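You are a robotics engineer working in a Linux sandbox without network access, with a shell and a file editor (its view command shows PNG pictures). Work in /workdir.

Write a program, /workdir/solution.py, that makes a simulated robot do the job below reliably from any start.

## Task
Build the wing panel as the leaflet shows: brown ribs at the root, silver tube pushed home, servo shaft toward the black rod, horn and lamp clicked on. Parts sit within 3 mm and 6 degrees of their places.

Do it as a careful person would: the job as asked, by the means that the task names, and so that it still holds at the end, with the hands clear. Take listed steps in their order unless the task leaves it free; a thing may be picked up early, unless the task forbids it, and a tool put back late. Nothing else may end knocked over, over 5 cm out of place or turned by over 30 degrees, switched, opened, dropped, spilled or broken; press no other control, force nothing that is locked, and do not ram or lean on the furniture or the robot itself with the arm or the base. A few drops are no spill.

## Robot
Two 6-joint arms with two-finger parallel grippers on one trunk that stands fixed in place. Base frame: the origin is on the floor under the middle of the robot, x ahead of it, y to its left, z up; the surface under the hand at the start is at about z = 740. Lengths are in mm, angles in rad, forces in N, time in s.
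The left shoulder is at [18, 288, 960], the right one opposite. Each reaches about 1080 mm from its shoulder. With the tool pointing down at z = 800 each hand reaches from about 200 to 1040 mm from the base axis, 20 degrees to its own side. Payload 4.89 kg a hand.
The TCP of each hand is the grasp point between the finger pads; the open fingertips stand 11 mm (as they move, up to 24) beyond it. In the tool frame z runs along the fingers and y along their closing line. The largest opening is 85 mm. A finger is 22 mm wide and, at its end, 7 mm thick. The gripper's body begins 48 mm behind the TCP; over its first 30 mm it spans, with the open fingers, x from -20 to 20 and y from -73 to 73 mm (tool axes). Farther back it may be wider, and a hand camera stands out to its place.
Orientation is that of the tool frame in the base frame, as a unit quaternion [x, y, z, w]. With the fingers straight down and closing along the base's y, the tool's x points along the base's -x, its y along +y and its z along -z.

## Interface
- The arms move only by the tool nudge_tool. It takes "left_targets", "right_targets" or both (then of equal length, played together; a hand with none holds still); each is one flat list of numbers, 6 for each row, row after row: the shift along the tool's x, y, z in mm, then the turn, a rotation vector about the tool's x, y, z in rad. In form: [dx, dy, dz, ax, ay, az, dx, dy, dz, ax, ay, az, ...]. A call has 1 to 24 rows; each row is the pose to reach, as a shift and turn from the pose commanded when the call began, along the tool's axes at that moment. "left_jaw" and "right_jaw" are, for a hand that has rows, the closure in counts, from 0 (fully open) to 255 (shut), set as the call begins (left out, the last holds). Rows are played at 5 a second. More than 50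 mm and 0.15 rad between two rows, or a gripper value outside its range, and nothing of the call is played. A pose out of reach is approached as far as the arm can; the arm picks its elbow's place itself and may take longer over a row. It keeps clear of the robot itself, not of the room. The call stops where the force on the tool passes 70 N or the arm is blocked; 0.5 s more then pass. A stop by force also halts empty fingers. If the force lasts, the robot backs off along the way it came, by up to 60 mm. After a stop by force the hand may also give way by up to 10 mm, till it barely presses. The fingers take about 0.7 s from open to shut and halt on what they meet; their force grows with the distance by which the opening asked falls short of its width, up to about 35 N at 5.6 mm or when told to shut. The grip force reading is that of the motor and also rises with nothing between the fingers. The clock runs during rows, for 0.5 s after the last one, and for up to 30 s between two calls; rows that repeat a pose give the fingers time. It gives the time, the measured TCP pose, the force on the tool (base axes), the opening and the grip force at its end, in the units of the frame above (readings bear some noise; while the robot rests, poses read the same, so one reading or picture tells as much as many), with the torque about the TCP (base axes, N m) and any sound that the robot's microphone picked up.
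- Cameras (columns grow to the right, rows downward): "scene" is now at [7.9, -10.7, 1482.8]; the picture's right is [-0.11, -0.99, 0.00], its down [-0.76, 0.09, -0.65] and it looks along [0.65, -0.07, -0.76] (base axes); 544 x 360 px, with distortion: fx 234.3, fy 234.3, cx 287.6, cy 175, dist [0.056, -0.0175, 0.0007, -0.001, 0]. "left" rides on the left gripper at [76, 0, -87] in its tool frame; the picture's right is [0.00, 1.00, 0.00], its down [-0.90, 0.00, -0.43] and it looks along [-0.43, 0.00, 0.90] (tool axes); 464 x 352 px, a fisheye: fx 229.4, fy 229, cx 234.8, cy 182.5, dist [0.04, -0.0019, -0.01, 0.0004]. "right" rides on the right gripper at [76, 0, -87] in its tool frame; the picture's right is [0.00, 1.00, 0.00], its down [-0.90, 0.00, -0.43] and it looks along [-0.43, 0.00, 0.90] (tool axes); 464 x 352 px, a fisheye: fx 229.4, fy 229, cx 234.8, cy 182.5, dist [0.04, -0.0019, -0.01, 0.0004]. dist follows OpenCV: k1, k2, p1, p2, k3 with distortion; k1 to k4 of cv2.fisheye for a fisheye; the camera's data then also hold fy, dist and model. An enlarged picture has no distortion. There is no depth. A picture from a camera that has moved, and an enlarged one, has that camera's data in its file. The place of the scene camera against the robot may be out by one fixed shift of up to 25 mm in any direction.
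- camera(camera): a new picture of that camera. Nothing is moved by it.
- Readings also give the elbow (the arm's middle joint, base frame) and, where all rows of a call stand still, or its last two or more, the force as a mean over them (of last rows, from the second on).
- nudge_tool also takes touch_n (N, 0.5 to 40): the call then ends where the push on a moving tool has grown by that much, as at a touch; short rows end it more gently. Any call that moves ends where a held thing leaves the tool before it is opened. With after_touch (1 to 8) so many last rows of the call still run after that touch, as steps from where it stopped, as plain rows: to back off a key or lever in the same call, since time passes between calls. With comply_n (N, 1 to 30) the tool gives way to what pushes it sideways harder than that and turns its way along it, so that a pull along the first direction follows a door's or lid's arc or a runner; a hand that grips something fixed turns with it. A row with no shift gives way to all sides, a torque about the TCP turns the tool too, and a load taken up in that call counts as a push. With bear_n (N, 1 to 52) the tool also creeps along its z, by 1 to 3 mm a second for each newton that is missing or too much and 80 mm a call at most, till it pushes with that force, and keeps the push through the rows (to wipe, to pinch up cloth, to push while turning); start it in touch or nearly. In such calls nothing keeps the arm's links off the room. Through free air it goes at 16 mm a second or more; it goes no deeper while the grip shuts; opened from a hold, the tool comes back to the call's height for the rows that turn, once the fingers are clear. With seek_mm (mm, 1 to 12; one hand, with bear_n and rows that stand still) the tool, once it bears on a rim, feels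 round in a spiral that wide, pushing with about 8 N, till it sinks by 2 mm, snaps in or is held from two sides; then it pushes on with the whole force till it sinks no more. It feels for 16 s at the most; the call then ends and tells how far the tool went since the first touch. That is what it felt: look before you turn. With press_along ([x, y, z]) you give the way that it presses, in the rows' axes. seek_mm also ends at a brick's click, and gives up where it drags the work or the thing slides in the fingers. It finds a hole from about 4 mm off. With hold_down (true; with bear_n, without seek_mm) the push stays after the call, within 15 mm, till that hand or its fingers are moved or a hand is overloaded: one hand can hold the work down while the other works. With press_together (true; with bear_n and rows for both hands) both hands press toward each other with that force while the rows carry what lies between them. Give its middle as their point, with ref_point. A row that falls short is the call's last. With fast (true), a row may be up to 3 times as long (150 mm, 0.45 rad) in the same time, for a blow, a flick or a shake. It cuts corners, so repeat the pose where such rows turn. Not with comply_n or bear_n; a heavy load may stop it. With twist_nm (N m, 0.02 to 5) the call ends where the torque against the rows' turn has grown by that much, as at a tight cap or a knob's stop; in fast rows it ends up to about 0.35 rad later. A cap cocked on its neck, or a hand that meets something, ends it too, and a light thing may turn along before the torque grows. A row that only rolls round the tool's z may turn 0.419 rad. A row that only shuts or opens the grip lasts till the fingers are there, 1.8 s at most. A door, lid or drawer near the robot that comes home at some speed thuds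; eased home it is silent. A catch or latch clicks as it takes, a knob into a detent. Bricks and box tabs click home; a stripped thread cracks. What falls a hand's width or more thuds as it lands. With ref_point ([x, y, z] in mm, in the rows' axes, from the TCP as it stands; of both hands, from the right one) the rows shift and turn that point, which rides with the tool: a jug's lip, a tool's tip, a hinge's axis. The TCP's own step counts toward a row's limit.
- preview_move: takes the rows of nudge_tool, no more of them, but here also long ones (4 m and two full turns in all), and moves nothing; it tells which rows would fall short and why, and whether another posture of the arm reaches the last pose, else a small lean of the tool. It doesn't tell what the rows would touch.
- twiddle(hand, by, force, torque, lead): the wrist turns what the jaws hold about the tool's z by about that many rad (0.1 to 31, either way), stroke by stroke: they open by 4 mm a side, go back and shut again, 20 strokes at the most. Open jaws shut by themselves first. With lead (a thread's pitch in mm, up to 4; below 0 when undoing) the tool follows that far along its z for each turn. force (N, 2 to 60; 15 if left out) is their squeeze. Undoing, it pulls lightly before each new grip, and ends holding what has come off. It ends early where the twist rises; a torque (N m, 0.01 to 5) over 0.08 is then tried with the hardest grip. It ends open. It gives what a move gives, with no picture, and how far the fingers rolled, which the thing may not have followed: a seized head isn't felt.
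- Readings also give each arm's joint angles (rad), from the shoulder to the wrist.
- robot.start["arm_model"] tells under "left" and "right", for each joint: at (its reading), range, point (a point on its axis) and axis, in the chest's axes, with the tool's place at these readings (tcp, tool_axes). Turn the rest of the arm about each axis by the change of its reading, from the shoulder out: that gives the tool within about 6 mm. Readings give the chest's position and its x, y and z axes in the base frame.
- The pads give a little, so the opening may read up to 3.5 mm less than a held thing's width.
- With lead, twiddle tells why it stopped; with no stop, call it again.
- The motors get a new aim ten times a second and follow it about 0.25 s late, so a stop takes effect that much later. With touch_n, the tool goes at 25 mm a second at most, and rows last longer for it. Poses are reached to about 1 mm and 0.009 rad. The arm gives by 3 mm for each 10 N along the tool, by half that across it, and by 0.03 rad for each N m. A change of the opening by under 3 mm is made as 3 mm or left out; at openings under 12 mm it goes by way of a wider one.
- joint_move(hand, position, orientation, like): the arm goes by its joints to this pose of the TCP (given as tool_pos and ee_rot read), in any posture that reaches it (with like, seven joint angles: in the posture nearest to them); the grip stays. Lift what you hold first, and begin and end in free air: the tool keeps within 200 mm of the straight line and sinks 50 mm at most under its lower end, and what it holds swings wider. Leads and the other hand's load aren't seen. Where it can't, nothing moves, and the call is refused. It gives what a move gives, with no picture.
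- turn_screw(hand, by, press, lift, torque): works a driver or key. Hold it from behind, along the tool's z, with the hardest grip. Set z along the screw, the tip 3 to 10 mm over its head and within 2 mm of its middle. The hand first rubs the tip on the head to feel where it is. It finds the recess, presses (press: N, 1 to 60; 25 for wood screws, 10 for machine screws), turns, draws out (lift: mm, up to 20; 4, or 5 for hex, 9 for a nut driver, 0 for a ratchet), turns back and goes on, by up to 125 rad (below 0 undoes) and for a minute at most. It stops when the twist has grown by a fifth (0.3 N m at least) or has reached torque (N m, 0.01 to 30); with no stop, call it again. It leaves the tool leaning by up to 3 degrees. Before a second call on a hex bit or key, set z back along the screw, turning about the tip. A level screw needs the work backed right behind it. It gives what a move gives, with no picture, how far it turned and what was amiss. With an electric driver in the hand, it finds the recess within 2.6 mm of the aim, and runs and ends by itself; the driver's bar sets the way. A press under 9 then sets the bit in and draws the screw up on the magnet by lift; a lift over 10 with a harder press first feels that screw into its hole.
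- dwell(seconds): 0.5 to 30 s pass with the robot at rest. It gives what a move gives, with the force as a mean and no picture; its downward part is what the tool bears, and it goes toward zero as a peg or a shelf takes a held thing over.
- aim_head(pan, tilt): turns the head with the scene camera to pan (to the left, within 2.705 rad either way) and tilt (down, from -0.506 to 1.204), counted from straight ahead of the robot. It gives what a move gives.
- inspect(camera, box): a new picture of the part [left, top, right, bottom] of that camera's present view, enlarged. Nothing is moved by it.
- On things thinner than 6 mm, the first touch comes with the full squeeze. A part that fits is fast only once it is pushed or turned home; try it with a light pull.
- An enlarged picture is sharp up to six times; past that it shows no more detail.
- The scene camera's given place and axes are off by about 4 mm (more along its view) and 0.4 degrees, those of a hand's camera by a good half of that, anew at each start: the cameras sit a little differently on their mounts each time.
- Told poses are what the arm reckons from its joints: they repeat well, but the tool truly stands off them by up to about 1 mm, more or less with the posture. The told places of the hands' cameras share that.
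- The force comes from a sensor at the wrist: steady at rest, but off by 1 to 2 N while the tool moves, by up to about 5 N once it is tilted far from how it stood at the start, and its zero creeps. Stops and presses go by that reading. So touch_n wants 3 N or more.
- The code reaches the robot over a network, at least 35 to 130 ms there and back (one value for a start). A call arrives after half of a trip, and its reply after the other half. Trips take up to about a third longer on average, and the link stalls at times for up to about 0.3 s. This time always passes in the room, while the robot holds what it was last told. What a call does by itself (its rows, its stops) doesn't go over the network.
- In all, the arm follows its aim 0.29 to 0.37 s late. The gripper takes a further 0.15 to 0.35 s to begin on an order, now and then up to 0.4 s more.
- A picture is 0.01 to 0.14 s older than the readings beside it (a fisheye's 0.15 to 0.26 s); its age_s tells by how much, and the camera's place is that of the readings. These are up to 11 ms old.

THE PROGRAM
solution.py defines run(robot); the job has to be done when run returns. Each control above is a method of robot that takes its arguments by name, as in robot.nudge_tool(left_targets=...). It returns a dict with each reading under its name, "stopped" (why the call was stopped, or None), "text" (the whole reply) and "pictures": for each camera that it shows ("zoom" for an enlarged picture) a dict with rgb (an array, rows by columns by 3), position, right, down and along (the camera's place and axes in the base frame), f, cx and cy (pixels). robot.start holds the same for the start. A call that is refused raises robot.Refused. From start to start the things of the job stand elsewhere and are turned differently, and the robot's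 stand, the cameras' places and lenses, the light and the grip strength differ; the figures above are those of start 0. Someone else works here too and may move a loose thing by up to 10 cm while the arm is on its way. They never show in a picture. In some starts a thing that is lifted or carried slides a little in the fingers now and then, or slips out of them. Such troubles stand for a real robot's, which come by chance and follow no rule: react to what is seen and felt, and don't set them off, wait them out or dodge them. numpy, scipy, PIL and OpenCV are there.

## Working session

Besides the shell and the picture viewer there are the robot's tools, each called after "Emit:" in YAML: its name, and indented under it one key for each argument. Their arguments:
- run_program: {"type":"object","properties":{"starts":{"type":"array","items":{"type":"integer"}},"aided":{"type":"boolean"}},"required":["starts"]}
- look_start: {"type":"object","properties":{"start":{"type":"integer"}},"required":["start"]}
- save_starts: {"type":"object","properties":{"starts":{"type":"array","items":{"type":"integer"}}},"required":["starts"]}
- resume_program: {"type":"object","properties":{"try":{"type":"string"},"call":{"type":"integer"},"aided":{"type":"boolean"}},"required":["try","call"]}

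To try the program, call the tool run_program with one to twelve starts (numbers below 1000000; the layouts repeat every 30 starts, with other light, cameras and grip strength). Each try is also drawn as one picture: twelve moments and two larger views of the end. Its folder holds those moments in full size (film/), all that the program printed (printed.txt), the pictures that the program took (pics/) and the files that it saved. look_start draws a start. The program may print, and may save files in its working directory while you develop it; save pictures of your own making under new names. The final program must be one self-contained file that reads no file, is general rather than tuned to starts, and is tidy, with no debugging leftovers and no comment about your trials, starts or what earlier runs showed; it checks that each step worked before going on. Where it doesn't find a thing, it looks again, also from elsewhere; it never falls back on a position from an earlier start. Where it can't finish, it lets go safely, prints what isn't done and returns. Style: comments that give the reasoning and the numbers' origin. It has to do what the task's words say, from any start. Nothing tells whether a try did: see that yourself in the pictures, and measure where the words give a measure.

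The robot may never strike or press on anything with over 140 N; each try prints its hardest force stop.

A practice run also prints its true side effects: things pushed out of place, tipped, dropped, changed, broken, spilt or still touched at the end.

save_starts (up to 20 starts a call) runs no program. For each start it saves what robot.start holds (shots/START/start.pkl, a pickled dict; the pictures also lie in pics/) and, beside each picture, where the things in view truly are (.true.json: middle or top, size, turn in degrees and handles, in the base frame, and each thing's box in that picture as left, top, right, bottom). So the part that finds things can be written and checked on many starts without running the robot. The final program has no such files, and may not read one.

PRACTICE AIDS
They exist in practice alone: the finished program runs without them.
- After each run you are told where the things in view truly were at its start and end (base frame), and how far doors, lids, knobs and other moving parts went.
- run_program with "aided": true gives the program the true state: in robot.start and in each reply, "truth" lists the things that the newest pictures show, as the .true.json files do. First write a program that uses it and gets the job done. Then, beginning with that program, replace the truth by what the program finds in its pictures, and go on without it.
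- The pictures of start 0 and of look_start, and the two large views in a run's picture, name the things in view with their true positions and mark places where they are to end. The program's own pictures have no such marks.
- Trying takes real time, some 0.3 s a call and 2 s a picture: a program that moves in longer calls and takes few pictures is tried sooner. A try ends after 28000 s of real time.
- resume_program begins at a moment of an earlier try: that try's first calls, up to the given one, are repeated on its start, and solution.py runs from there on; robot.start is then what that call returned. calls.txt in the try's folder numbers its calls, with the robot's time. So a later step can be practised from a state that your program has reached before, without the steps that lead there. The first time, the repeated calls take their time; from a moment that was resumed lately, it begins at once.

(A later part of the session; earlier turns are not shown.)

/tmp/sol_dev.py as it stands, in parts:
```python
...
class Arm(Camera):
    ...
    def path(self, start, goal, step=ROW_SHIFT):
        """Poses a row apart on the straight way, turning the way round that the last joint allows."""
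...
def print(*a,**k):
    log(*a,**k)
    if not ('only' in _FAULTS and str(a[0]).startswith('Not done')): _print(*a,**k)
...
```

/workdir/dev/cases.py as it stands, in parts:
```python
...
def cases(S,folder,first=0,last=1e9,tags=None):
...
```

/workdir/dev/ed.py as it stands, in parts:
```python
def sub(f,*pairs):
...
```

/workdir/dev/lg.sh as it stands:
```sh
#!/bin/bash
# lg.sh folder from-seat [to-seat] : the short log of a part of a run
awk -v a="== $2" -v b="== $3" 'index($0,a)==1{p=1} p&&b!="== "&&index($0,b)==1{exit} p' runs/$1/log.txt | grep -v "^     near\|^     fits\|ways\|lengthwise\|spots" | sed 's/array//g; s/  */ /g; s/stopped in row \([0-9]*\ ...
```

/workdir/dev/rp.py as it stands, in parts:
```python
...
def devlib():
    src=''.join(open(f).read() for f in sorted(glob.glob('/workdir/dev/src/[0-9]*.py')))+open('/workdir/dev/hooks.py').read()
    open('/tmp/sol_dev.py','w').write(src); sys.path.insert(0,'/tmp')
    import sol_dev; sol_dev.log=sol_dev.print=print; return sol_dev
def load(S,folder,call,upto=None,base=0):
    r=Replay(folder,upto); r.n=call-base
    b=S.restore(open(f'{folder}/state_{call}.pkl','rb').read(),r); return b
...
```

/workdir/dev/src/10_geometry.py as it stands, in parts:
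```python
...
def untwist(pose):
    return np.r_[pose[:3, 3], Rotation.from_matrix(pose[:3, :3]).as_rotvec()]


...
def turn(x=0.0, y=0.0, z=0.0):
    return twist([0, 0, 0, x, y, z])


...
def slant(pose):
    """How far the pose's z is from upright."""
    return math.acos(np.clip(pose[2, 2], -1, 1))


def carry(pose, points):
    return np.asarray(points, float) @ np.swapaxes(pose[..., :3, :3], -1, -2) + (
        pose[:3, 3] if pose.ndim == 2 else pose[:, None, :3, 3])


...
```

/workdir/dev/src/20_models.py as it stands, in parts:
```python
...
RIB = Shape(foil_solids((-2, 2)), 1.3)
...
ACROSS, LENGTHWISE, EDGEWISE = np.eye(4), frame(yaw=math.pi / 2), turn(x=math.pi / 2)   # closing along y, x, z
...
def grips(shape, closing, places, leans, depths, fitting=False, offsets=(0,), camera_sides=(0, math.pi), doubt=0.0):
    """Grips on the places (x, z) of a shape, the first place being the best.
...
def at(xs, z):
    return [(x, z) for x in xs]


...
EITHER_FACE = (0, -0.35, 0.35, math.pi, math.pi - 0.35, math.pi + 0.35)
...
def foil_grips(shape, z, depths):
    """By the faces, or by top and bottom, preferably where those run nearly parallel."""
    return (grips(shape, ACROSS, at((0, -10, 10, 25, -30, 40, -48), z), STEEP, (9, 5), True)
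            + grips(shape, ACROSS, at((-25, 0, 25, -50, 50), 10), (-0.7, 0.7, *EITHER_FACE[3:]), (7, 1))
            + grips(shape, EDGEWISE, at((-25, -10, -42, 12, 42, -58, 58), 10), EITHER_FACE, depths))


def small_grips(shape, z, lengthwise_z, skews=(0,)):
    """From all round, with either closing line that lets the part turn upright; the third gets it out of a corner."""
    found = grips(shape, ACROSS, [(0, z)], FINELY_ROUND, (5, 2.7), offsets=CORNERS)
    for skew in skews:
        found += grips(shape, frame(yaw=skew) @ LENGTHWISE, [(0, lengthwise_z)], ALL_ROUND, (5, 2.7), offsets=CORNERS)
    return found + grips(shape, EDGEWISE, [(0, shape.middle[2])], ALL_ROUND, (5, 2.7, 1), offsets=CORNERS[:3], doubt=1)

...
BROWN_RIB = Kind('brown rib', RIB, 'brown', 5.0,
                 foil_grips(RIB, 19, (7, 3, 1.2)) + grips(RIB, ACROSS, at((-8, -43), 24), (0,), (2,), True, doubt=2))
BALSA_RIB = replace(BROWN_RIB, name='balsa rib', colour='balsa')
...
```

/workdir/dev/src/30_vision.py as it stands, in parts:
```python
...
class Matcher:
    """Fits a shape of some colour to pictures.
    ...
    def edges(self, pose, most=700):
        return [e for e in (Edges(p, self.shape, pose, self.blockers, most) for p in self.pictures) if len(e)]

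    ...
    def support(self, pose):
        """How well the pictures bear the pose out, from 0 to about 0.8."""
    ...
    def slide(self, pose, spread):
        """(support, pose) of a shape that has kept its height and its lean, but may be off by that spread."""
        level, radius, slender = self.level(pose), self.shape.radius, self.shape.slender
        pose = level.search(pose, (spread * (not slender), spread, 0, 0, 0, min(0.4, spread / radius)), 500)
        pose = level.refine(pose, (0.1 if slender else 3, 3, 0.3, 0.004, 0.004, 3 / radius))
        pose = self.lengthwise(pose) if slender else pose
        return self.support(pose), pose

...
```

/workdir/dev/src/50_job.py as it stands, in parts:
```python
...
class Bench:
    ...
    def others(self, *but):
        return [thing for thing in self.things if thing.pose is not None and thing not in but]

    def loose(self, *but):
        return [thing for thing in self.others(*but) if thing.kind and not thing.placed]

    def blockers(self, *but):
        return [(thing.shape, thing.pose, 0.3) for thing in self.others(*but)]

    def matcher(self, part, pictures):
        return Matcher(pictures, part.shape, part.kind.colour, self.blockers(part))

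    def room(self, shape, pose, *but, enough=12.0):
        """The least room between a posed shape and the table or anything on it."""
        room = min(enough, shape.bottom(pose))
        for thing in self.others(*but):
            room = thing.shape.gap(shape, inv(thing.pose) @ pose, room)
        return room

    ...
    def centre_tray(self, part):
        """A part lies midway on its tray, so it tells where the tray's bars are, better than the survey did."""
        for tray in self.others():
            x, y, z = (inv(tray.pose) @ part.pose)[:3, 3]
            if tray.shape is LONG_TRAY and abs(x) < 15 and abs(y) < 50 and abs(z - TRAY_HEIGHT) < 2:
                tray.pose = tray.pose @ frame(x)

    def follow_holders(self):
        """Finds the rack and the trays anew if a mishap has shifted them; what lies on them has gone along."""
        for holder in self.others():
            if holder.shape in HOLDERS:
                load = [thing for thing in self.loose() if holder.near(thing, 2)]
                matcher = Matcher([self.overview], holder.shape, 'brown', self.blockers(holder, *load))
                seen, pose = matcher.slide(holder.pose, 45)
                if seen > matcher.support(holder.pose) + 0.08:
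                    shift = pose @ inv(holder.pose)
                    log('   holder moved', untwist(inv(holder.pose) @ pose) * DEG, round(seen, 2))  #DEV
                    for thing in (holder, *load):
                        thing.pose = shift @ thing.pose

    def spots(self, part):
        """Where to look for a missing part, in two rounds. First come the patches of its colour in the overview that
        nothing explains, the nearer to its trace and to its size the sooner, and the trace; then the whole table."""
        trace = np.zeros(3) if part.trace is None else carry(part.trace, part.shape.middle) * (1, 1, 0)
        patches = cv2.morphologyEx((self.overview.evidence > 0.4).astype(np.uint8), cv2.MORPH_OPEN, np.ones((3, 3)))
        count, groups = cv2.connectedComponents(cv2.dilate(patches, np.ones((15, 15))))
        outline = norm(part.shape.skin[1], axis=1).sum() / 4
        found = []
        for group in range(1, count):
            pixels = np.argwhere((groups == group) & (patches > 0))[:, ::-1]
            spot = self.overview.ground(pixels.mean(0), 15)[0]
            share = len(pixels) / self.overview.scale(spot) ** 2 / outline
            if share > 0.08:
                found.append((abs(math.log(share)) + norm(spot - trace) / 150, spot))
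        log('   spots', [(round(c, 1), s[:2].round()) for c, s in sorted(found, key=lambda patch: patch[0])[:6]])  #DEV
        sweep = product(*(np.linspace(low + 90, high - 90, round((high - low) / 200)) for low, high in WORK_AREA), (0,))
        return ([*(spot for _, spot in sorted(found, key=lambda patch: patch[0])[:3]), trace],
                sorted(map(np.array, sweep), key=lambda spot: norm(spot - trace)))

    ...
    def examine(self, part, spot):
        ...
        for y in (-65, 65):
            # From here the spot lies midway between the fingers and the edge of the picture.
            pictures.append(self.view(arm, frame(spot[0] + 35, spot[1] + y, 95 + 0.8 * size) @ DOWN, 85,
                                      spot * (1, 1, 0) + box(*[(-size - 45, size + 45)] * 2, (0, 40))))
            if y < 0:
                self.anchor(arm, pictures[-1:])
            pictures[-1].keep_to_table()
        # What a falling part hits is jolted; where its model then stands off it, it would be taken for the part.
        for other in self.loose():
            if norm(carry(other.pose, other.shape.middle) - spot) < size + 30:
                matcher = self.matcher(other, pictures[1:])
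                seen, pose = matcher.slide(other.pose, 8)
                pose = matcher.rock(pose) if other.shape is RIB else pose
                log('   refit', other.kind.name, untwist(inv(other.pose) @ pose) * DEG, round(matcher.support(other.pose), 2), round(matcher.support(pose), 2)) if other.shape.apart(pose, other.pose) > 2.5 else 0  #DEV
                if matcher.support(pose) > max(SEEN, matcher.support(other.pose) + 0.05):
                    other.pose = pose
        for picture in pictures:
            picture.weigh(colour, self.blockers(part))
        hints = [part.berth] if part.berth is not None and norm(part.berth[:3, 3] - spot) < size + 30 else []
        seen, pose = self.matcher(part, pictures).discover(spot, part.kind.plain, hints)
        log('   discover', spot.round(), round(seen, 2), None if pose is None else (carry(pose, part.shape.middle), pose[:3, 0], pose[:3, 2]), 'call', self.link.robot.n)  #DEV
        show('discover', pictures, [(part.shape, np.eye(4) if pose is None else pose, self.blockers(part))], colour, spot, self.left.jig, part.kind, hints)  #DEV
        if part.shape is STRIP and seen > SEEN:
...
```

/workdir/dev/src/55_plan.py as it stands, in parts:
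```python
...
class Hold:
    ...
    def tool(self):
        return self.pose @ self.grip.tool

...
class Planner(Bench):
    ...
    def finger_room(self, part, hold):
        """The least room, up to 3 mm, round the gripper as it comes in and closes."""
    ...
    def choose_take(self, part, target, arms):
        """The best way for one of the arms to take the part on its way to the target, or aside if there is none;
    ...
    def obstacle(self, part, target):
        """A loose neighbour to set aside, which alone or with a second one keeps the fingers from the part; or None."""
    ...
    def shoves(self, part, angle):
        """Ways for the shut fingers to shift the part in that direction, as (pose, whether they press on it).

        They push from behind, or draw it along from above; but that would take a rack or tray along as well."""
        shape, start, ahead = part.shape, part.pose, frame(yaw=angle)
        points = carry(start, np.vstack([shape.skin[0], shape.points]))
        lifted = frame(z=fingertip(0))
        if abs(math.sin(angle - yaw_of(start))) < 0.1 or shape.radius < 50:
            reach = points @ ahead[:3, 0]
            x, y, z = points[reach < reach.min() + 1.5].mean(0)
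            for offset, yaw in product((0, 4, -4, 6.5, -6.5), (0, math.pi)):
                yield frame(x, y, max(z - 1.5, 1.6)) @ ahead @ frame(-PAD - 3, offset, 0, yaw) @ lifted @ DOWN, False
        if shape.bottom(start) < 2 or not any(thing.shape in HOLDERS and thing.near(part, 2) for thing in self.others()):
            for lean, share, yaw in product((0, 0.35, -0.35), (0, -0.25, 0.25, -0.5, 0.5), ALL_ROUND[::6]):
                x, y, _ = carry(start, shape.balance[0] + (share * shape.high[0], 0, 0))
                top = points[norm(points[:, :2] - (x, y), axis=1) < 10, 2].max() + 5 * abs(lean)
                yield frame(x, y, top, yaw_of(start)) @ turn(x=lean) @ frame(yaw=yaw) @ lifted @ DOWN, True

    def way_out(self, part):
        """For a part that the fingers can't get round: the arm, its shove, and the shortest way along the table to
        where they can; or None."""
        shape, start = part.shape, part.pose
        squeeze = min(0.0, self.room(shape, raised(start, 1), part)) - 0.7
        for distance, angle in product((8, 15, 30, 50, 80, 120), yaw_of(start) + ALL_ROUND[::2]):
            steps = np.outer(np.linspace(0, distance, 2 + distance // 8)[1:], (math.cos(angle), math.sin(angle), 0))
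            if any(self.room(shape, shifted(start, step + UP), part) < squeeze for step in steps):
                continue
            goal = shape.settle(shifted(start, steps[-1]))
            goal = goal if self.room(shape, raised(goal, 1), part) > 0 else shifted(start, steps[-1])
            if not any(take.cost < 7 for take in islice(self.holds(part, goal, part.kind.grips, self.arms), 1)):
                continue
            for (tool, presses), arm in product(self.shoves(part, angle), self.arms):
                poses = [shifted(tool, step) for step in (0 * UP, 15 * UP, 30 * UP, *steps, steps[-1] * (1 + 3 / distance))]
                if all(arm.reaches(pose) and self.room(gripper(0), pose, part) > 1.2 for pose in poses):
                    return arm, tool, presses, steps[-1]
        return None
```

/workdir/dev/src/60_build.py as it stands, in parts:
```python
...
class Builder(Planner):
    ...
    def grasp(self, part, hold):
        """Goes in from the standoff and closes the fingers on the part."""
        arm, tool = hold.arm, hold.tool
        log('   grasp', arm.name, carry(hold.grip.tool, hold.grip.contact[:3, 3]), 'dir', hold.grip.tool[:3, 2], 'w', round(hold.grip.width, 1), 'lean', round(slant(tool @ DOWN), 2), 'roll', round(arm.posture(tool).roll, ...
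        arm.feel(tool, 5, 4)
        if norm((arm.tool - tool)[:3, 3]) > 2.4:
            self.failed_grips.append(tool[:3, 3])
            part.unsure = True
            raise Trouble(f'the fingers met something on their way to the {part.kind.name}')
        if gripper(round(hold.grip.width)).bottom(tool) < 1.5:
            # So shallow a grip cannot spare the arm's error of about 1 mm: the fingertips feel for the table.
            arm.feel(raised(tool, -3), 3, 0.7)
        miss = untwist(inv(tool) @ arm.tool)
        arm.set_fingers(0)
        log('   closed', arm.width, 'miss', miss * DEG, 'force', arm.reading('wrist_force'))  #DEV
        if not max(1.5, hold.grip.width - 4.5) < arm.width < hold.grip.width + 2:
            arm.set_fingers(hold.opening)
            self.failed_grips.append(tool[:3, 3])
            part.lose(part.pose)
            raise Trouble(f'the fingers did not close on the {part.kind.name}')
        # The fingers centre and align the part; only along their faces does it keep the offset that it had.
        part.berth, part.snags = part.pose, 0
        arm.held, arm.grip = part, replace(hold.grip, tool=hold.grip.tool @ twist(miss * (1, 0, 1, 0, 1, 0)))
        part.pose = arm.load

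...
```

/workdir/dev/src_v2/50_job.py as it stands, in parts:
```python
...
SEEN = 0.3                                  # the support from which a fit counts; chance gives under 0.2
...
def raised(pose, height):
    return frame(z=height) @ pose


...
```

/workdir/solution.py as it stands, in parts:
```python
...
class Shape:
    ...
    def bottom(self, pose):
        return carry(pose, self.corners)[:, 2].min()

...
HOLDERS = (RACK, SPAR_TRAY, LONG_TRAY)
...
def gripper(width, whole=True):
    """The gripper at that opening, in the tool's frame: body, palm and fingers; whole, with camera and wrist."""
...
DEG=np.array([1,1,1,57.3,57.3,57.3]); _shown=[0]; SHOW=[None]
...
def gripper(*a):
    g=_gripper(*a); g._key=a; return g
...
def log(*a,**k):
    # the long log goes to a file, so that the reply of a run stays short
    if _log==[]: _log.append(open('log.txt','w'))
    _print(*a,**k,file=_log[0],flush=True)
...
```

```bash
cd /workdir; dev/lg.sh 033_start13 "rib 2" "zzz" | cut -c1-150 | grep -v "refit\|closed" | head -80; cat dev/cases.py | head -40
```

```text
== rib 2 call 106 t 150.1
 sight [-3.57 0.08 -0.07 0.05 0.06 -0.12] 0.64
 grasp right [0. 0. 19.] dir [0. 0. -1.] w 4.0 lean 0.0 roll -0.25 cost 0.0 call 113
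 INJECT
 DROP at [117.68 -481.61 47.24 -0.35 -0.01 -12.95] width 0.0 call 122
rib 2: the brown rib slipped out of the fingers
 discover [121. -516. 15.] 0.27 (([134.58, -519.01, 14.02]), ([0.97, -0.26, 0.]), ([-0., 0., 1.])) call 145
 discover [113. -610. 15.] 0.45 (([135.9 , -510.5 , 20.21]), ([0.98, -0.21, 0.07]), ([0.06, 0.56, 0.82])) call 153
 sight [0.42 -0.69 -0.34 0.06 -0.04 -0.] 0.44
 sight [-0.57 0.04 0.07 0.05 -0. 0.02] 0.64
 grasp right [0. 0. 19.] dir [0. 0. -1.] w 4.0 lean 0.0 roll -0.16 cost 0.0 call 164
 INJECT
 DROP at [123.01 -629.19 46.12 -0.32 0.01 -15.58] width 0.0 call 171
rib 2: the brown rib slipped out of the fingers
 discover [114. -618. 15.] 0.45 (([122.99, -627.96, 19.32]), ([0.96, -0.27, 0.01]), ([0. , 0.04, 1.])) call 194
 sight [0.37 -0.13 0.17 0.2 -0.03 0.18] 0.61
 grasp right [0. 0. 19.] dir [0. 0. -1.] w 4.0 lean 0.03 roll -0.17 cost 0.4 call 201
 held [-0.53 -0.09 0.64 0.12 0.52 0.19] 0.58 call 212
 feel [0. 0.] [-0.07 -0.16 -0.3 -0.11 0.05 0.23] [-0.2, -0.3, 0.4] stop
 placed [-0.01 -0.1 0.13 0.07 0.07 0.18] 0.58
== rib 3 call 219 t 327.9
 discover [125. -518. 15.] 0.38 (([136.12, -510.65, 18.45]), ([0.98, -0.2 , 0.04]), ([0.08, 0.57, 0.82])) call 241
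 discover [177. -462. 15.] 0.26 (([134.41, -521.88, 12.61]), ([-0.91, 0.42, 0.01]), ([0.39, 0.82, 0.42])) call 249
 discover [-156. -171. 15.] 0.25 (([-160.99, -151.25, 16.24]), ([0.02, 1. , 0.08]), ([0.82, 0.03, -0.57])) call 259
 discover [136. -511. 0.] 0.37 (([136.02, -510.99, 16.46]), ([0.98, -0.22, 0.03]), ([0.09, 0.53, 0.84])) call 269
 sight [-1.02 -3.89 -2.63 0.06 1.04 -1.5] 0.42
 make room ('balsa rib', ([155.9 , -513.5 , 6.94]))
 sight [-0.1 -0.97 -0.12 -0.22 0.03 0.06] 0.77
 grasp right [40. 0. 19.] dir [-0.2 0. -0.98] w 4.0 lean 0.34 roll -0.43 cost 4.8 call 280
rib 3: the fingers did not close on the balsa rib
 discover [133. -514. 15.] 0.42 (([135.97, -514.84, 14.69]), ([0.97, -0.24, 0.01]), ([0.2 , 0.85, 0.49])) call 308
 sight [0.16 0.07 0.05 0.07 -0.11 -0.03] 0.42
 make room ('balsa rib', ([148.47, -540.51, 6.71]))
 sight [0. 0.39 0.16 0.03 -0.03 0.04] 0.81
 grasp right [0. 0. 19.] dir [0. 0. -1.] w 4.0 lean 0.0 roll -0.29 cost 0.0 call 319
 lay down [220. -650. 0. 0. 0. 45.] call 323
 INJECT
 DROP at [148.89 -540.63 45.68 -0.02 -0.07 -15.24] width 0.0 call 326
rib 3: the balsa rib slipped out of the fingers
 holder moved [4.24 3.04 0.11 0. -0.11 0.19] 0.35
 discover [132. -520. 15.] 0.48 (([136.1 , -514.74, 14.7]), ([0.97, -0.24, 0.01]), ([0.2 , 0.84, 0.51])) call 349
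 sight [0.55 0.22 0.78 0.01 0.07 -0.03] 0.5
 grasp right [-58. 0. 10.] dir [0. 1. -0.] w 26.9 lean 0.54 roll -0.13 cost 8.0 call 356
rib 3: the fingers met something on their way to the brown rib
 discover [132. -520. 15.] 0.47 (([136.49, -515.15, 14.58]), ([0.97, -0.24, -0.]), ([0.21, 0.85, 0.48])) call 380
 sight [0.41 0.02 0.65 -0.01 0.07 -0.2] 0.48
 grasp right [-58. 0. 10.] dir [0. 1. -0.] w 26.9 lean 0.5 roll -0.14 cost 8.9 call 387
rib 3: the fingers met something on their way to the brown rib
 discover [132. -516. 15.] 0.47 (([137.11, -515.37, 16.22]), ([0.97, -0.24, -0.]), ([0.19, 0.77, 0.61])) call 411
 sight [0.45 0.2 0.82 -0.01 -0.11 -0.21] 0.48
 grasp right [-58. 0. 10.] dir [0. 1. -0.] w 26.9 lean 0.66 roll -0.08 cost 13.8 call 418
rib 3: the fingers met something on their way to the brown rib
 holder moved [1.11 4.61 0.1 -0.08 -0.07 -0.52] 0.35
 discover [135. -512. 15.] 0.46 (([139.18, -511.07, 14.79]), ([0.96, -0.27, -0.]), ([0.23, 0.8 , 0.55])) call 442
 sight [0.18 -0.08 -0.13 0.06 0.05 -0.1] 0.43
 make room None
rib 3: the fingers cannot get at the brown rib
 discover [134. -512. 15.] 0.45 (([139.32, -511.16, 15.05]), ([0.96, -0.27, -0.]), ([0.23, 0.81, 0.53])) call 469
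 discover [175. -455. 15.] 0.48 (([139.28, -511.26, 16.43]), ([0.96, -0.28, -0.]), ([0.22, 0.74, 0.63])) call 477
 discover [125. -592. 15.] 0.48 (([138.83, -510.43, 15.72]), ([0.96, -0.28, 0.]), ([0.22, 0.77, 0.6])) call 485
 discover [139. -511. 0.] 0.48 (([139.13, -511.04, 15.25]), ([0.96, -0.28, -0.]), ([0.23, 0.79, 0.57])) call 493
 sight [0.79 -0.55 -0.39 0.03 -0.14 0.02] 0.5
 make room None
rib 3: the fingers cannot get at the brown rib
 discover [135. -512. 15.] 0.36 (([134.19, -513.41, 15.41]), ([-0.92, 0.39, 0.01]), ([0.39, 0.91, 0.1])) call 520
 discover [176. -456. 15.] 0.46 (([139.54, -511.48, 17.56]), ([0.96, -0.28, -0.]), ([0.22, 0.74, 0.64])) call 528
 discover [-155. -172. 15.] 0.27 (([-162.45, -158.35, 18.39]), ([-0.04, -1. , 0.02]), ([-0.91, 0.04, 0.41])) call 538
 discover [139. -511. 0.] 0.46 (([139.06, -511.01, 15.2]), ([0.96, -0.28, 0.]), ([0.23, 0.79, 0.56])) call 548
 sight [-0.39 -0.1 -0.24 -0.05 -0.03 0.04] 0.46
 make room None
 shove right [43.41 -487.96 36.71] [115.31 -33.22 0.] False call 552
 shoved [118.03 -34.04 0.3] [-0.9, -0.4, -0.3] None
 discover [200. -522. 15.] 0.45 (([237.85, -537.43, 14.62]), ([1. , -0.02, 0.01]), ([0.01, 0.84, 0.54])) call 581
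 sight [0.48 0.12 0.54 0.01 0.33 -0.21] 0.46
 grasp right [-10. 0. 10.] dir [0. 1. -0.] w 28.0 lean 0.57 roll 0.16 cost 8.4 call 588
rib 3: the fingers met something on their way to the brown rib
 holder moved [5.5 3.5 0.15 0.04 -0.05 -0.65] 0.35
 discover [180. -536. 15.] 0.45 (([237.83, -532.37, 13.01]), ([1. , -0.07, -0.04]), ([0.08, 0.87, 0.49])) call 612
 sight [0.61 -0.34 -0.49 0.06 -0.21 0.05] 0.49
 make room None
"""cases.py folder first last [cols] [scale] [tags]: draws the fits that a run made between those calls"""
import sys; sys.path.insert(0,'/workdir/dev')
from rp import *
def cases(S,folder,first=0,last=1e9,tags=None):
    f=open(folder+'/cases.pkl','rb'); files=picfiles(folder)
    while True:
        try: tag,ps,items,extra=S.restore(pickle.load(f),None)
        except EOFError: return
        if not first<=ps[-1][0]<=last or (tags and tag not in tags) or (not tags and tag=='anchor'): continue
        pictures=[]
        for call,focal,centre,pose,mat,bl in ps:
            pano=f'{folder}/pano_{call}.jpg'; p=S.Picture(cv2.imread(pano if os.path.exists(pano) else files[call])[:,:,::-1].copy(),focal,centre,pose,mat); p.blockers=bl; p.call=call; p.mat=mat; pictures.append(p)
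        yield tag,pictures,items,extra
def name(S,sh): return next(k for k,v in vars(S).items() if v is sh)
if __name__=='__main__':
    S=devlib(); a=sys.argv; ims=[]; sc=float(a[5]) if len(a)>5 else 1
    for tag,pictures,items,extra in cases(S,a[1],int(a[2]),int(a[3]),a[6].split(',') if len(a)>6 else None):
        for p in pictures:
            im=None
            for (sh,T,bl),c in list(zip(items,((255,0,255),(0,255,255))))[::-1]: im=draw(S,p,sh,T,im,c,sc,bl)
            if max(p.rgb.shape)>700:
                sh,T,_=items[0]; c=p.pixels([sh.middle],T)[0]*sc; r=int((sh.radius+25)*p.scale(T[:3,3])*sc)
                im=cv2.resize(cv2.getRectSubPix(im,(2*r,2*r),tuple(map(float,c))),(int(464*sc),)*2,interpolation=cv2.INTER_CUBIC)
            cv2.putText(im,f'{p.call} {tag}',(3,14),0,.5,(0,0,255),1); ims.append(im)
    tile(ims,int(a[4]) if len(a)>4 else 4)
```

```bash
cd /workdir; cat dev/ed.py; python - <<'E'
import sys; sys.path.insert(0,'dev')
from ed import sub
sub('20_models.py','''            + grips(shape, EDGEWISE, at((-25, -10, -42, 12, 42, -58, 58), 10), EITHER_FACE, depths))
''','''            + grips(shape, EDGEWISE, at((-25, -10, -42, 12, 42, -58, 58), 10), EITHER_FACE, depths))


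def askew_grips():
    """For a rib that lies aslant on the rack, where the tool cannot lean with it. Friction holds its two edges."""
    return [grip for skew in (0.25, -0.25, 0.5, -0.5, 0.7, -0.7)
            for grip in grips(RIB, EDGEWISE @ turn(x=skew), at((-10, -25, 8), 14), (0, math.pi),
                              14 * abs(math.sin(skew)) + np.array([3, 1, 0]), doubt=1 + 3 * abs(skew))]
''','''                 foil_grips(RIB, 19, (7, 3, 1.2)) + grips(RIB, ACROSS, at((-8, -43), 24), (0,), (2,), True, doubt=2))''',
'''                 foil_grips(RIB, 19, (7, 3, 1.2)) + askew_grips()
                 + grips(RIB, ACROSS, at((-8, -43), 24), (0,), (2,), True, doubt=2))''')
E
cat > /tmp/t1.py <<'E'
import sys,time; sys.path.insert(0,'/workdir/dev')
from rp import *
from cases import cases
S=devlib()
b=load(S,'runs/033_start5',186)
for tag,pics,items,extra in cases(S,'runs/033_start5',200,212,['sight']):
    sh,T,bl=items[0]
ribs=[t for t in b.things if t.shape is S.RIB and not t.placed]
part=[t for t in ribs if t.kind is S.BROWN_RIB][0]; part.pose=T
for t in b.things:
    if t is part or t.pose is None: continue
    c=min(((S.norm(p[:3,3]-t.pose[:3,3]),i) for i,(s,p,m) in enumerate(bl) if s is t.shape)); t.pose=bl[c[1]][1]
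rack=[t for t in b.things if t.shape is S.RACK][0]
for t in ribs: print(t.kind.name,S.untwist(S.inv(rack.pose)@t.pose)*S.DEG)
target=b.seats[3].target
def d(h): return None if h is None else (h.arm.name,S.carry(h.grip.tool,h.grip.contact[:3,3]),h.grip.tool[:3,2],round(h.grip.width,1),h.play,'lean',round(S.slant(h.tool@S.DOWN),2),'cost',round(h.cost,1),'room',round(b.finger_room(part,h),1))
t0=time.time(); print(d(b.choose_take(part,target,b.arms)),time.time()-t0)
near=[o for o in b.loose(part) if part.near(o,25)]; print(len(near))
for g in (near[:1],near[1:2],near,[r for r in ribs if r is not part]):
    th=b.things; b.things=[t for t in th if t not in g]; t0=time.time(); print(len(g),d(b.choose_take(part,target,b.arms)),time.time()-t0); b.things=th
t0=time.time(); o=b.obstacle(part,target); print(o and o.pose[:3,3],time.time()-t0)
E
python /tmp/t1.py
```

```text
def sub(f,*pairs):
    p='/workdir/dev/src/'+f; s=open(p).read()
    for a,b in zip(pairs[::2],pairs[1::2]):
        if isinstance(a,tuple):
            i=s.index(a[0]); j=s.index(a[1],i) if a[1] else len(s); s=s[:i]+b+s[j:]
        else:
            assert a in s,(f,a); s=s.replace(a,b)
    open(p,'w').write(s)
balsa rib [-1.31 88.25  6.66  0.21  0.1   0.17]
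balsa rib [-1.19 28.17  6.44  0.19  0.11  0.13]
balsa rib [-1.37 -1.83  6.26  0.17  0.07  0.12]
brown rib [  6.48 -11.23   8.3   62.53   0.23  -0.18]
balsa rib [ -1.37 -62.     5.92   0.02   0.1    0.1 ]
None 3.749502182006836
2
1 ('right', array([-10.,   0.,  14.]), array([-0.  , -0.97, -0.25]), 28.1, 10, 'lean', 0.23, 'cost', 5.4, 'room', 1.2) 1.1271436214447021
1 None 2.9994823932647705
2 ('right', array([-25.,   0.,  14.]), array([-0.  , -0.88, -0.48]), 26.5, 10, 'lean', 0.02, 'cost', 3.6, 'room', 3) 0.7130024433135986
4 ('right', array([-25.,   0.,  14.]), array([-0.  , -0.88, -0.48]), 26.5, 10, 'lean', 0.02, 'cost', 3.6, 'room', 3) 0.6413061618804932
[  59.62 -558.81    6.46] 1.1656944751739502
```

```bash
cd /workdir; sed -n '/^class Matcher/,$p' dev/src/30_vision.py
```

```text
class Matcher:
    """Fits a shape of some colour to pictures.

    Its six freedoms are the shifts along and the turns about the axes, which are a pose in the shape's frame."""

    def __init__(self, pictures, shape, colour, blockers=(), axes=np.eye(4)):
        self.pictures, self.shape, self.colour, self.blockers, self.axes = pictures, shape, colour, blockers, axes
        spreads = (carry(inv(axes), shape.corners) ** 2).mean(0)
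        self.levers = np.r_[1, 1, 1, np.sqrt(spreads.sum() - spreads)]      # mm that each freedom moves the shape

    def about(self, axes):
        return Matcher(self.pictures, self.shape, self.colour, self.blockers, axes)

    def level(self, pose):
        """The matcher whose axes stand upright in the middle of the shape when that has the pose."""
        return self.about(inv(pose) @ frame(*carry(pose, self.shape.middle), yaw_of(pose)))

    def moved(self, pose, steps):
        return pose @ self.axes @ twist(steps) @ inv(self.axes)

    def edges(self, pose, most=700):
        return [e for e in (Edges(p, self.shape, pose, self.blockers, most) for p in self.pictures) if len(e)]

    def search(self, pose, spread, tries=700):
        """The best scoring pose within the spread (six half-widths), by narrowing random draws."""
        sets = self.edges(pose, 200)
        if not sets:
            return pose
        random = np.random.default_rng(0)
        spread = np.array(spread, float)
        draws = random.uniform(-1, 1, (2 * tries, 6)) * spread
        for gap in (1.6, 1.2, 0.8, 0.5):
            scores = sum(e.score(self.moved(pose, draws), gap, self.colour) for e in sets)
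            best = draws[np.argsort(-scores)[:12]]
            width = np.minimum(np.maximum(0.6 * gap / self.levers, 0.5 * best.std(0)), 0.5 * spread)
            draws = np.vstack([best, best[random.integers(0, 12, tries)] + random.normal(size=(tries, 6)) * width])
        return self.moved(pose, best[0])

    def refine(self, pose, sigma, prior=None, reaches=REACHES):
        """Fits the edges closely; sigma says how far each freedom may stray from the prior pose."""
        prior = pose if prior is None else prior
        sets = self.edges(pose)
        for reach in reaches if sets else ():
            found = [e.match(pose, reach) for e in sets]

            def residuals(step):
                return np.concatenate([((e.picture.pixels(e.points, self.moved(pose, step)) - at) * e.out).sum(1)
                                       for e, (at, _) in zip(sets, found)])

            # Close up, it is no longer the pixels that limit a fit but the model, which is good to some 0.3 mm.
            weights = np.concatenate([e.weight * trust / (1 + (0.3 * e.scale) ** 2)
                                      for e, (_, trust) in zip(sets, found)])
            tolerance = np.concatenate([np.maximum(0.6 * reach * e.scale, 1.0) for e in sets])
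            strayed = untwist(inv(prior @ self.axes) @ pose @ self.axes)
            pose = self.moved(pose, solve(residuals, strayed, np.array(sigma), weights, tolerance))
        return pose

    def support(self, pose):
        """How well the pictures bear the pose out, from 0 to about 0.8."""
        sets = self.edges(pose)
        share = sum(e.score(pose[None], 0.5, self.colour)[0] for e in sets) / (sum(e.weight.sum() for e in sets) + 3.0)
        for picture in self.pictures if self.shape.white_spot else ():
            at = picture.pixels([[self.shape.white_spot]], pose)
            share += 0.12 * sample(picture.layers('white'), at)[0, 0, 3] / len(self.pictures)
        return share

    def sharpness(self, pose):
        """The share of the shape's edges, creases included, that show as a step of any colour."""
        return np.concatenate([[0], *(e.match(pose, 0.4)[1] for e in self.edges(pose))]).mean()

    def confirm(self, expected, sigma, spread):
        """(support, pose) of a shape that should be within sigma of the expected pose.

        Among many edges some other pose always fits a little, so one within the spread must fit clearly better."""
        near = self.refine(expected, sigma)
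        far = self.refine(self.search(expected, spread), np.add(sigma, 0.4 * np.array(spread)), expected)
        fits = [(self.support(pose), pose) for pose in (near, far)]
        log('     near', round(fits[0][0], 2), untwist(inv(expected) @ near) * DEG, 'far', round(fits[1][0], 2), untwist(inv(expected) @ far) * DEG)  #DEV
        show('anchor' if self.shape is JIG else 'confirm', self.pictures, [(self.shape, near, self.blockers), (self.shape, far, self.blockers)], self.colour, expected, sigma, spread, self.axes)  #DEV
        return fits[int(fits[1][0] > 1.05 * fits[0][0] + 0.03)]

    def lengthwise(self, pose, reach=30):
        """The pose of a slender shape, shifted up to the reach to its ends, which count for too little in other fits.

        The outline is run on past the ends: an end is where it stops showing, within 15 mm, and has an edge across
        it. A clear one scores about 1. Where an arm begins to hide the shape it looks much the same, so a shift has
        to pay for itself."""
        shifts, end = np.arange(-reach, reach, 0.25), self.shape.look.high[0]
        poses = pose @ twist(np.outer(shifts, (1, 0, 0, 0, 0, 0)))
        scores = -0.1 * np.tanh(abs(shifts) / 2) - 0.2 * abs(shifts) / reach
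        for picture in self.pictures:
            flanks, own = (Edges(picture, shape, pose, self.blockers, 9999) for shape in (self.shape.drawn_out, self.shape))
            xs = flanks.points[flanks.outline, 0]
            if np.any(abs(xs) < end):
                fits = flanks.fits(pose[None], 0.6, self.colour)[0, flanks.outline]
                showing = fits / max(fits[abs(xs) < end].mean(), 0.2) - 0.5
                for side in (1, -1):
                    beyond = side * (xs - shifts[:, None]) - end
                    weights = np.maximum(1 - abs(beyond) / 15, 0) / 5
                    inside, outside = weights * (beyond < 0) @ showing, weights * (beyond > 0) @ -showing
                    cap = own.outline & (side * own.points[:, 0] > end - 0.1)
                    across = own.fits(poses, 0.6, self.colour)[:, cap].mean(1) if cap.any() else 0.3
                    scores += np.sqrt(inside.clip(0.05) * outside.clip(0.05)) * (0.3 + across)
        log('     lengthwise', shifts[scores.argmax()], round(scores.max(), 2), round(scores[4 * int(reach)], 2))  #DEV
        return poses[scores.argmax()]

    def slide(self, pose, spread):
        """(support, pose) of a shape that has kept its height and its lean, but may be off by that spread."""
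        level, radius, slender = self.level(pose), self.shape.radius, self.shape.slender
        pose = level.search(pose, (spread * (not slender), spread, 0, 0, 0, min(0.4, spread / radius)), 500)
        pose = level.refine(pose, (0.1 if slender else 3, 3, 0.3, 0.004, 0.004, 3 / radius))
        pose = self.lengthwise(pose) if slender else pose
        return self.support(pose), pose

    def rock(self, pose):
        """The pose of a long shape that may be rolled off the given one by up to 0.3 rad."""
        return self.confirm(pose, (0.1, 0.3, 0.3, 0.004, 0.002, 0.002), (0, 4, 3, 0.3, 0, 0))[1]

    def recognise(self, guess, loyalty=0.0):
        """(support, pose) of a shape that rests about at the guess.

        A small outline tells little about the turn, a long one all but which end is which: each way is tried,
        and where they fit alike to within the loyalty, the guess is kept."""
        ways = 2 if self.shape.radius > 30 else 8
        fits = [self.slide(pivoted(guess, carry(guess, self.shape.middle), UP * way * math.tau / ways), 10)
                for way in range(ways)]
        log('     ways', [round(float(f[0]), 2) for f in fits]) if self.shape in (STRIP, FULL_RACK) or loyalty > 0.03 else 0  #DEV
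        return max(fits, key=lambda fit: fit[0] + loyalty * (fit is fits[0]))

    def coverage(self, poses):
        """For each pose, the evidence under the shape's outlines, as a share of a middling outline's area."""
        points, normals = self.shape.skin
        sunk = poses[:, 2, :3] @ points.T + poses[:, 2, 3:] < -1.5
        total = 0
        for picture in self.pictures:
            views = unit(carry(inv(poses), picture.eye[None])[:, 0] - self.shape.middle)
            total += (np.where(sunk, -1, picture.votes(points, poses)) * np.maximum(views @ normals.T, 0)).sum(1)
        return total / (len(self.pictures) * norm(normals, axis=1).sum() / 4)

    def gather(self, poses, first_step, keep):
        """Lets each pose climb to where it covers the most evidence; gives the best few that differ."""
        random = np.random.default_rng(0)
        centred = self.about(frame(*self.shape.middle))
        scale = np.r_[1 + np.ptp(self.shape.corners, axis=0) / 100, 1 / centred.levers[3:]]
        for step in np.geomspace(first_step, 0.3, 14):
            steps = random.normal(size=(len(poses), 30, 6)) * step * scale * (random.random((len(poses), 30, 6)) < 0.5)
            steps[:, 0] = 0
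            draws = centred.moved(np.repeat(poses, 30, axis=0), steps.reshape(-1, 6))
            scores = self.coverage(draws).reshape(-1, 30)
            poses = draws[np.arange(len(poses)) * 30 + scores.argmax(1)]
        return self.distinct(poses, scores.max(1), keep)

    def distinct(self, poses, scores, keep):
        """The best poses, leaving out those that put the shape's corners nearly where a better one does."""
        corners = carry(poses, box(*zip(self.shape.low, self.shape.high)))
        chosen = []
        while len(chosen) < keep and scores.max() > -FREE:
            chosen.append(scores.argmax())
            scores = np.where(norm(corners - corners[chosen[-1]], axis=2).max(1) < 6, -FREE, scores)
        return poses[chosen]

    def proposals(self, spot):
        """Poses through the space near the spot that two pictures or more take for the part."""
        shape, random, count = self.shape, np.random.default_rng(0), 6000
        cell = 2.5 if shape.radius > 50 else 1.5
        sides = np.arange(-shape.radius - 60, shape.radius + 60, cell)
        layer = np.dstack([*np.meshgrid(sides + spot[0], sides + spot[1]), np.zeros((len(sides),) * 2)])
        cells, heats = [], []
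        for height in np.arange(1, 85, cell):
            heat = sum(picture.votes(layer, frame(z=height)) for picture in self.pictures)
            cells.append(layer[heat > 1.2] + height * UP)
            heats.append(np.exp(2 * heat[heat > 1.2]))
        cells, heats = np.vstack(cells), np.concatenate(heats)
        if len(cells) < 8:
            return None
        # Two cells far apart, but within the shape's length, tell the way that a long shape runs.
        a, b = cells[random.choice(len(cells), (2, 3 * count), p=heats / heats.sum())]
        spans = norm(b - a, axis=1)
        pairs = np.argsort(np.where(spans < 2 * shape.radius, -spans, 0))[:count]
        a, b, slack = a[pairs], b[pairs], np.maximum(shape.radius - spans[pairs, None] / 2, 0)
        if shape.radius > 50:
            x, y, z = unit(b - a).T
            angles = np.c_[np.arctan2(y, x), -np.arcsin(z), random.uniform(0, math.tau, count)]
            middles = (a + b) / 2 + unit(b - a) * slack * random.uniform(-1, 1, (count, 1))
        else:
            # A small shape mostly lies square on one of its sides.
            angles = random.uniform(0, math.tau, (count, 3))
            angles[::2, 1:] = (angles[::2, 1:] / (math.pi / 2)).round() * math.pi / 2
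            middles = (a + b) / 2
        return twist(np.c_[middles, Rotation.from_euler('ZYX', angles).as_rotvec()]) @ frame(*-shape.middle)

    def discover(self, spot, plain, hints):
        """(support, pose) of a shape that lies anyhow near the spot, or about at one of the hints; the pictures
        must have been weighed, and plain picks one of the poses that look the same.

        Its colour tells the place, and its edges tell which of the ways that cover much the same is the true one."""
        shape, centred = self.shape, self.about(frame(*self.shape.middle))
        poses, starts = self.proposals(spot), list(hints)
        if poses is not None:
            poses = self.gather(self.distinct(poses, self.coverage(poses), 30), 5.0, 3)
            turns = Rotation.create_group('O').as_rotvec()
            turns = turns[(abs(twist(np.c_[0 * turns, turns])[:, 0, 0]) > 0.5) | (shape.radius < 30)]
            turned = [centred.moved(pose, np.c_[0 * turns, turns]) for pose in poses]
            starts += list(self.gather(np.vstack(turned), 3.0, 8))
            # On a ground of its own colour, only the ends of a rib stand out; it may be rolled anyhow about them.
            if shape is RIB:
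                starts += [poses[0] @ end @ rolled(angle, 6) for end in END_FOR_END for angle in ALL_ROUND]
        fits = []
        for pose in starts:
            pose = plain(centred.refine(centred.search(plain(pose), 3 / centred.levers, 300), 3 / centred.levers))
            fits.append((self.support(pose), pose, 0))
            # Lying on the table is likely and exact, and all but certain where there is nothing to lean on.
            lying, alone = shape.settle(pose), self.room(pose) > 4
            if alone or shape.apart(pose, lying) < 7:
                fits.append((*self.slide(lying, 3), 0.2 if alone or shape.apart(pose, lying) < 2.5 else 0.06))
        if not fits:
            return 0, None
        scores = [seen + bonus + 0.4 * self.coverage(pose[None])[0] - self.oddness(pose) for seen, pose, bonus in fits]
        seen, pose, _ = fits[np.argmax(scores)]
        log('     fits', [(int(i), round(scores[i], 2), round(fits[i][0], 2)) for i in np.argsort(scores)[::-1][:4]], 'cover', round(self.coverage(pose[None])[0], 2), 'odd', round(self.oddness(pose), 2))  #DEV
        return seen * (self.coverage(pose[None])[0] > 0.1 and self.oddness(pose) < 1), plain(pose)

    def room(self, pose):
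        """How far the shape is from the known things, up to 8 mm."""
        return min((shape.gap(self.shape, inv(where) @ pose, 8) for shape, where, _ in self.blockers), default=8)

    def oddness(self, pose):
        """A penalty for a pose that floats, sinks into something, or is that of a known twin."""
        twin = any(shape is self.shape and shape.apart(pose, where) < 7 for shape, where, _ in self.blockers)
        return twin + 0.04 * max(0, abs(min(self.shape.bottom(pose), self.room(pose))) - 1.5)


def sightings(picture, shape, colour, region, rest=np.eye(4), most=4, swing=None):
    """Poses at which the shape, resting as given, may lie in the region ((x0, x1), (y0, y1)); best first.

    The picture is laid flat at the shape's height, and the shape's outline from above is slid and turned over it.
    Long outlines look the same after half a turn, so they are turned by no more than that."""
    rest = frame(*-carry(rest, shape.middle)[:2]) @ rest
    solids = [carry(rest, solid) for solid in shape.solids]
    corners = np.vstack(solids)
    height = 0.35 * corners[:, 2].min() + 0.65 * corners[:, 2].max()
    radius = norm(corners[:, :2], axis=1).max()
    cell = 2.5 if radius > 50 else 1.5
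    swing = swing or (math.pi / 2 if radius > 25 else math.pi)
    xs, ys = (np.arange(low - radius, high + radius, cell) for low, high in region)
    at = picture.pixels(np.dstack([*np.meshgrid(xs, ys), np.full((len(ys), len(xs)), height)]))
    flat = sample(picture.layers(colour)[..., 3] * picture.open, at) * picture.holds(at)
    half = int(radius / cell) + 5
    best, best_yaw = np.zeros_like(flat), np.zeros_like(flat)
    for yaw in np.arange(-swing, swing, min(0.3, 4.5 / radius)):
        mask = np.zeros((2 * half + 1,) * 2, np.uint8)
        for solid in solids:
            outline = (carry(frame(yaw=yaw), solid)[:, :2] / cell + half) * 16
            cv2.fillConvexPoly(mask, cv2.convexHull(outline.astype(np.int32)), 1, cv2.LINE_4, 4)
        ring = cv2.dilate(mask, np.ones((7, 7))) - cv2.dilate(mask, np.ones((3, 3)))
        fit = cv2.filter2D(flat, -1, (mask / mask.sum() - ring / ring.sum()).astype(np.float32),
                           borderType=cv2.BORDER_CONSTANT)
        best_yaw[fit > best] = yaw
        best = np.maximum(best, fit)
    best *= np.outer(abs(ys - np.mean(region[1])) < np.ptp(region[1]) / 2,
                     abs(xs - np.mean(region[0])) < np.ptp(region[0]) / 2)
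    poses = []
    while len(poses) < most and best.max() > 0.12:
        row, column = np.unravel_index(best.argmax(), best.shape)
        place = frame(xs[column], ys[row], 0, best_yaw[row, column])
        poses.append(place @ rest)
        taken = cv2.convexHull(((carry(place, corners)[:, :2] - (xs[0], ys[0])) / cell).astype(np.int32))
        cv2.fillConvexPoly(best, taken, 0)
        cv2.polylines(best, [taken], True, 0, 7)
    return poses
```

```bash
cd /workdir; cat > /tmp/t2.py <<'E'
import sys,time; sys.path.insert(0,'/workdir/dev')
from rp import *
from cases import cases
S=devlib(); S.log=lambda *a,**k:None; S.show=lambda *a:None
for run,last in (('033_start5',260),('033_start13',620),('033_start2',430)):
  for tag,pics,items,extra in cases(S,'runs/'+run,0,last,['discover']):
    sh,T,bl=items[0]
    rack=[p for s,p,m in bl if s is S.RACK][0]
    if S.norm(extra[1][:2]-rack[:2,3])>110: continue
    ribs=[S.untwist(S.inv(rack)@p) for s,p,m in bl if s is S.RIB and S.norm(p[:3,3]-rack[:3,3])<110 and S.slant(p)<0.3]
    r=np.median([[v[0],(v[1]+15)%30-15,v[2]-5,v[5]*57.3] for v in ribs],0) if ribs else None
    m=S.Matcher(pics[1:],S.RACK,'brown',[b for b in bl if b[0] is not S.RACK])
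    seen,pose=m.slide(rack,12)
    print(run,pics[-1].call,'ribs',r,'rack',(S.untwist(S.inv(rack)@pose)*S.DEG)[[0,1,2,5]],round(m.support(rack),2),round(seen,2))
E
python /tmp/t2.py | awk 'NR%2==1'
```

```text
033_start5 69 ribs [-0.08 -0.24  0.    0.04] rack [-0.21 -0.06  0.61  0.11] 0.34 0.35
033_start5 162 ribs [0.49 0.64 0.71 0.03] rack [0.58 0.66 0.64 0.07] 0.28 0.31
033_start5 223 ribs [-1.34 -1.83  1.35  0.13] rack [-0.99 -2.07  0.95  0.12] 0.26 0.32
033_start13 81 ribs [ 4.57 -0.39  0.13  0.23] rack [ 4.65 -0.29  0.39  0.21] 0.25 0.33
033_start13 153 ribs [ 4.48 -1.21  0.54  0.25] rack [ 4.11 -1.48  0.57  0.39] 0.23 0.31
033_start13 241 ribs [ 4.37 -1.18  0.88  0.26] rack [ 4.81 -1.04  0.82  0.3 ] 0.23 0.35
033_start13 269 ribs [ 4.48 -1.22  1.19  0.24] rack [ 4.63 -1.51  0.95  0.3 ] 0.22 0.36
033_start13 349 ribs [ 0.21 -1.86  0.94  0.46] rack [ 0.64 -1.66  0.82  0.42] 0.28 0.34
033_start13 411 ribs [ 0.63 -1.62  0.95  0.46] rack [ 1.58 -1.64  0.87  0.52] 0.25 0.33
033_start13 469 ribs [ 0.33 -2.29  1.14  0.63] rack [ 0.82 -2.24  0.82  0.62] 0.28 0.33
033_start13 485 ribs [-0.08 -1.54  0.89  0.49] rack [ 0.06 -1.39  0.8   0.57] 0.29 0.32
033_start13 520 ribs [ 0.35 -1.81  0.77  0.53] rack [ 0.73 -1.98  0.75  0.56] 0.28 0.33
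033_start13 548 ribs [ 0.35 -1.81  0.77  0.53] rack [ 0.51 -1.94  0.72  0.61] 0.27 0.32
033_start13 612 ribs [ 0.91 -1.91  0.55  0.43] rack [ 1.29 -1.77  0.62  0.44] 0.26 0.32
033_start2 179 ribs [-0.23 -0.54  0.89  0.09] rack [-0.62 -0.78  0.77  0.14] 0.27 0.3
033_start2 347 ribs [-0.15  0.08  0.7   0.08] rack [-0.38  0.13  0.98  0.15] 0.33 0.34
```

```bash
cd /workdir; grep -n "^SEEN" dev/src/*.py; python - <<'E'
import sys; sys.path.insert(0,'dev')
from ed import sub
sub('50_job.py','''        for other in self.loose():
            if norm(carry(other.pose, other.shape.middle) - spot) < size + 30:
''','''        for other in self.holders() + self.loose():
            if norm(carry(other.pose, other.shape.middle) - spot) < size + 30:
''','''log('   refit', other.kind.name,''','''log('   refit', other.kind and other.kind.name,''',
'''max(SEEN, matcher.support(other.pose) + 0.05)''','''max(SEEN, 1.08 * matcher.support(other.pose))''',
'''    def blockers(self, *but):''','''    def holders(self):
        return [thing for thing in self.things if thing.shape in HOLDERS]

    def blockers(self, *but):''',
'''        return Matcher(pictures, part.shape, part.kind.colour, self.blockers(part))''',
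'''        return Matcher(pictures, thing.shape, thing.kind.colour if thing.kind else 'brown', self.blockers(thing))''',
'def matcher(self, part, pictures)','def matcher(self, thing, pictures)',
('''        for holder in self.others():
            if holder.shape in HOLDERS:''','''    def spots('''),
'''        for holder in self.holders():
            load = [thing for thing in self.loose() if holder.near(thing, 2)]
            matcher = self.matcher(holder, [self.overview])
            seen, pose = matcher.slide(holder.pose, 45)
            if seen > matcher.support(holder.pose) + 0.08:
                shift = pose @ inv(holder.pose)
                log('   holder moved', untwist(inv(holder.pose) @ pose) * DEG, round(seen, 2))  #DEV
                for thing in (holder, *load):
                    thing.pose = shift @ thing.pose

''','''        for tray in self.others():
            x, y, z''','''        for tray in self.holders():
            x, y, z''')
sub('55_plan.py','''any(thing.shape in HOLDERS and thing.near(part, 2) for thing in self.others())''','''any(holder.near(part, 2) for holder in self.holders())''',
'product((8, 15, 30, 50, 80, 120)','product((8, 15, 30, 50, 80, 120, 170)')
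sub('60_build.py','''        if gripper(round(hold.grip.width)).bottom(tool) < 1.5:
            # So shallow a grip cannot spare the arm's error of about 1 mm: the fingertips feel for the table.
''','''        if self.room(gripper(round(hold.grip.width)), raised(tool, -1.5), part) < 0:
            # So shallow a grip cannot spare the arm's error of about 1 mm: the fingertips feel for the floor.
''')
E
git -C /workdir status 2>/dev/null | head -1
FAULTS="{'limit':500,'only':['rib 3']}" dev/build.sh runs/033_start5/state_186.pkl; ls -la solution.py; sed -n 185,188p runs/033_start5/calls.txt | cut -c1-100
```

```text
dev/src/30_vision.py:222:SEEN = 0.3                  # the support from which a fit counts; chance gives under 0.2
-rw-r--r-- 1 agent agent 171763 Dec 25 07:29 solution.py
185 303.9 s inspect
186 304.1 s inspect
187 305.7 s nudge_tool
188 310.6 s nudge_tool
```

Emit:
resume_program:
  try: "033_start5"
  call: 186

```text
start 5: the program ran to its end; ended at 513 s after 114 calls; force stops 0; side effects: none; picture: runs/034_start5/film.png
truly, at the start (base frame, mm): spruce spar middle [487.0, 120.0, 757.0], turned -90.0 degrees; spruce spar middle [521.0, 120.0, 757.0], turned -90.0 degrees; spruce spar middle [555.0, 119.0, 757.0], turned -90.0 degrees; plywood rib middle [740.0, -319.0, 759.0], turned -66.0 degrees; plywood rib middle [703.0, -237.0, 759.0], turned -66.0 degrees; plywood rib middle [765.0, -373.0, 759.0], turned -66.0 degrees; balsa rib middle [691.0, -209.0, 759.0], turned -66.0 degrees; balsa rib middle [728.0, -291.0, 759.0], turned -66.0 degrees; balsa rib middle [753.0, -346.0, 759.0], turned -66.0 degrees; balsa rib middle [716.0, -264.0, 759.0], turned -66.0 degrees; white wing tip middle [539.0, -311.0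, 757.0], turned 5.0 degrees; carbon rod middle [753.0, 447.0, 757.0], turned 4.0 degrees; aluminium joiner tube middle [756.0, 411.0, 758.0], turned 4.0 degrees; trailing edge strip middle [751.0, 490.0, 756.0], turned 4.0 degrees; servo mount middle [840.0, 352.0, 747.0], turned -113.0 degrees; aileron servo middle [556.0, 358.0, 757.0], turned 26.0 degrees
truly, at the end (base frame, mm): spruce spar middle [487.0, 120.0, 757.0], turned -90.0 degrees; spruce spar middle [521.0, 120.0, 757.0], turned -90.0 degrees; spruce spar middle [555.0, 119.0, 757.0], turned -90.0 degrees; plywood rib middle [693.0, 175.0, 784.0], turned -90.0 degrees; plywood rib middle [693.0, 265.0, 784.0], turned -90.0 degrees; plywood rib middle [693.0, 220.0, 784.0], turned -90.0 degrees; balsa rib middle [692.0, -210.0, 759.0], turned -66.0 degrees; balsa rib middle [857.0, -296.0, 754.0], turned -1.0 degrees; balsa rib middle [754.0, -347.0, 759.0], turned -66.0 degrees; balsa rib middle [718.0, -267.0, 759.0], turned -66.0 degrees; white wing tip middle [539.0, -311.0, 757.0], turned 5.0 degrees; carbon rod middle [753.0, 447.0, 757.0], turned 4.0 degrees; aluminium joiner tube middle [756.0, 411.0, 758.0], turned 4.0 degrees; trailing edge strip middle [751.0, 490.0, 756.0], turned 4.0 degrees; servo mount middle [840.0, 352.0, 747.0], turned -113.0 degrees; aileron servo middle [556.0, 358.0, 757.0], turned 26.0 degrees
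rib 3: the fingers did not close on the brown rib
OFF: ['rib 3 [0.2, 45.8, 0.4]']
```

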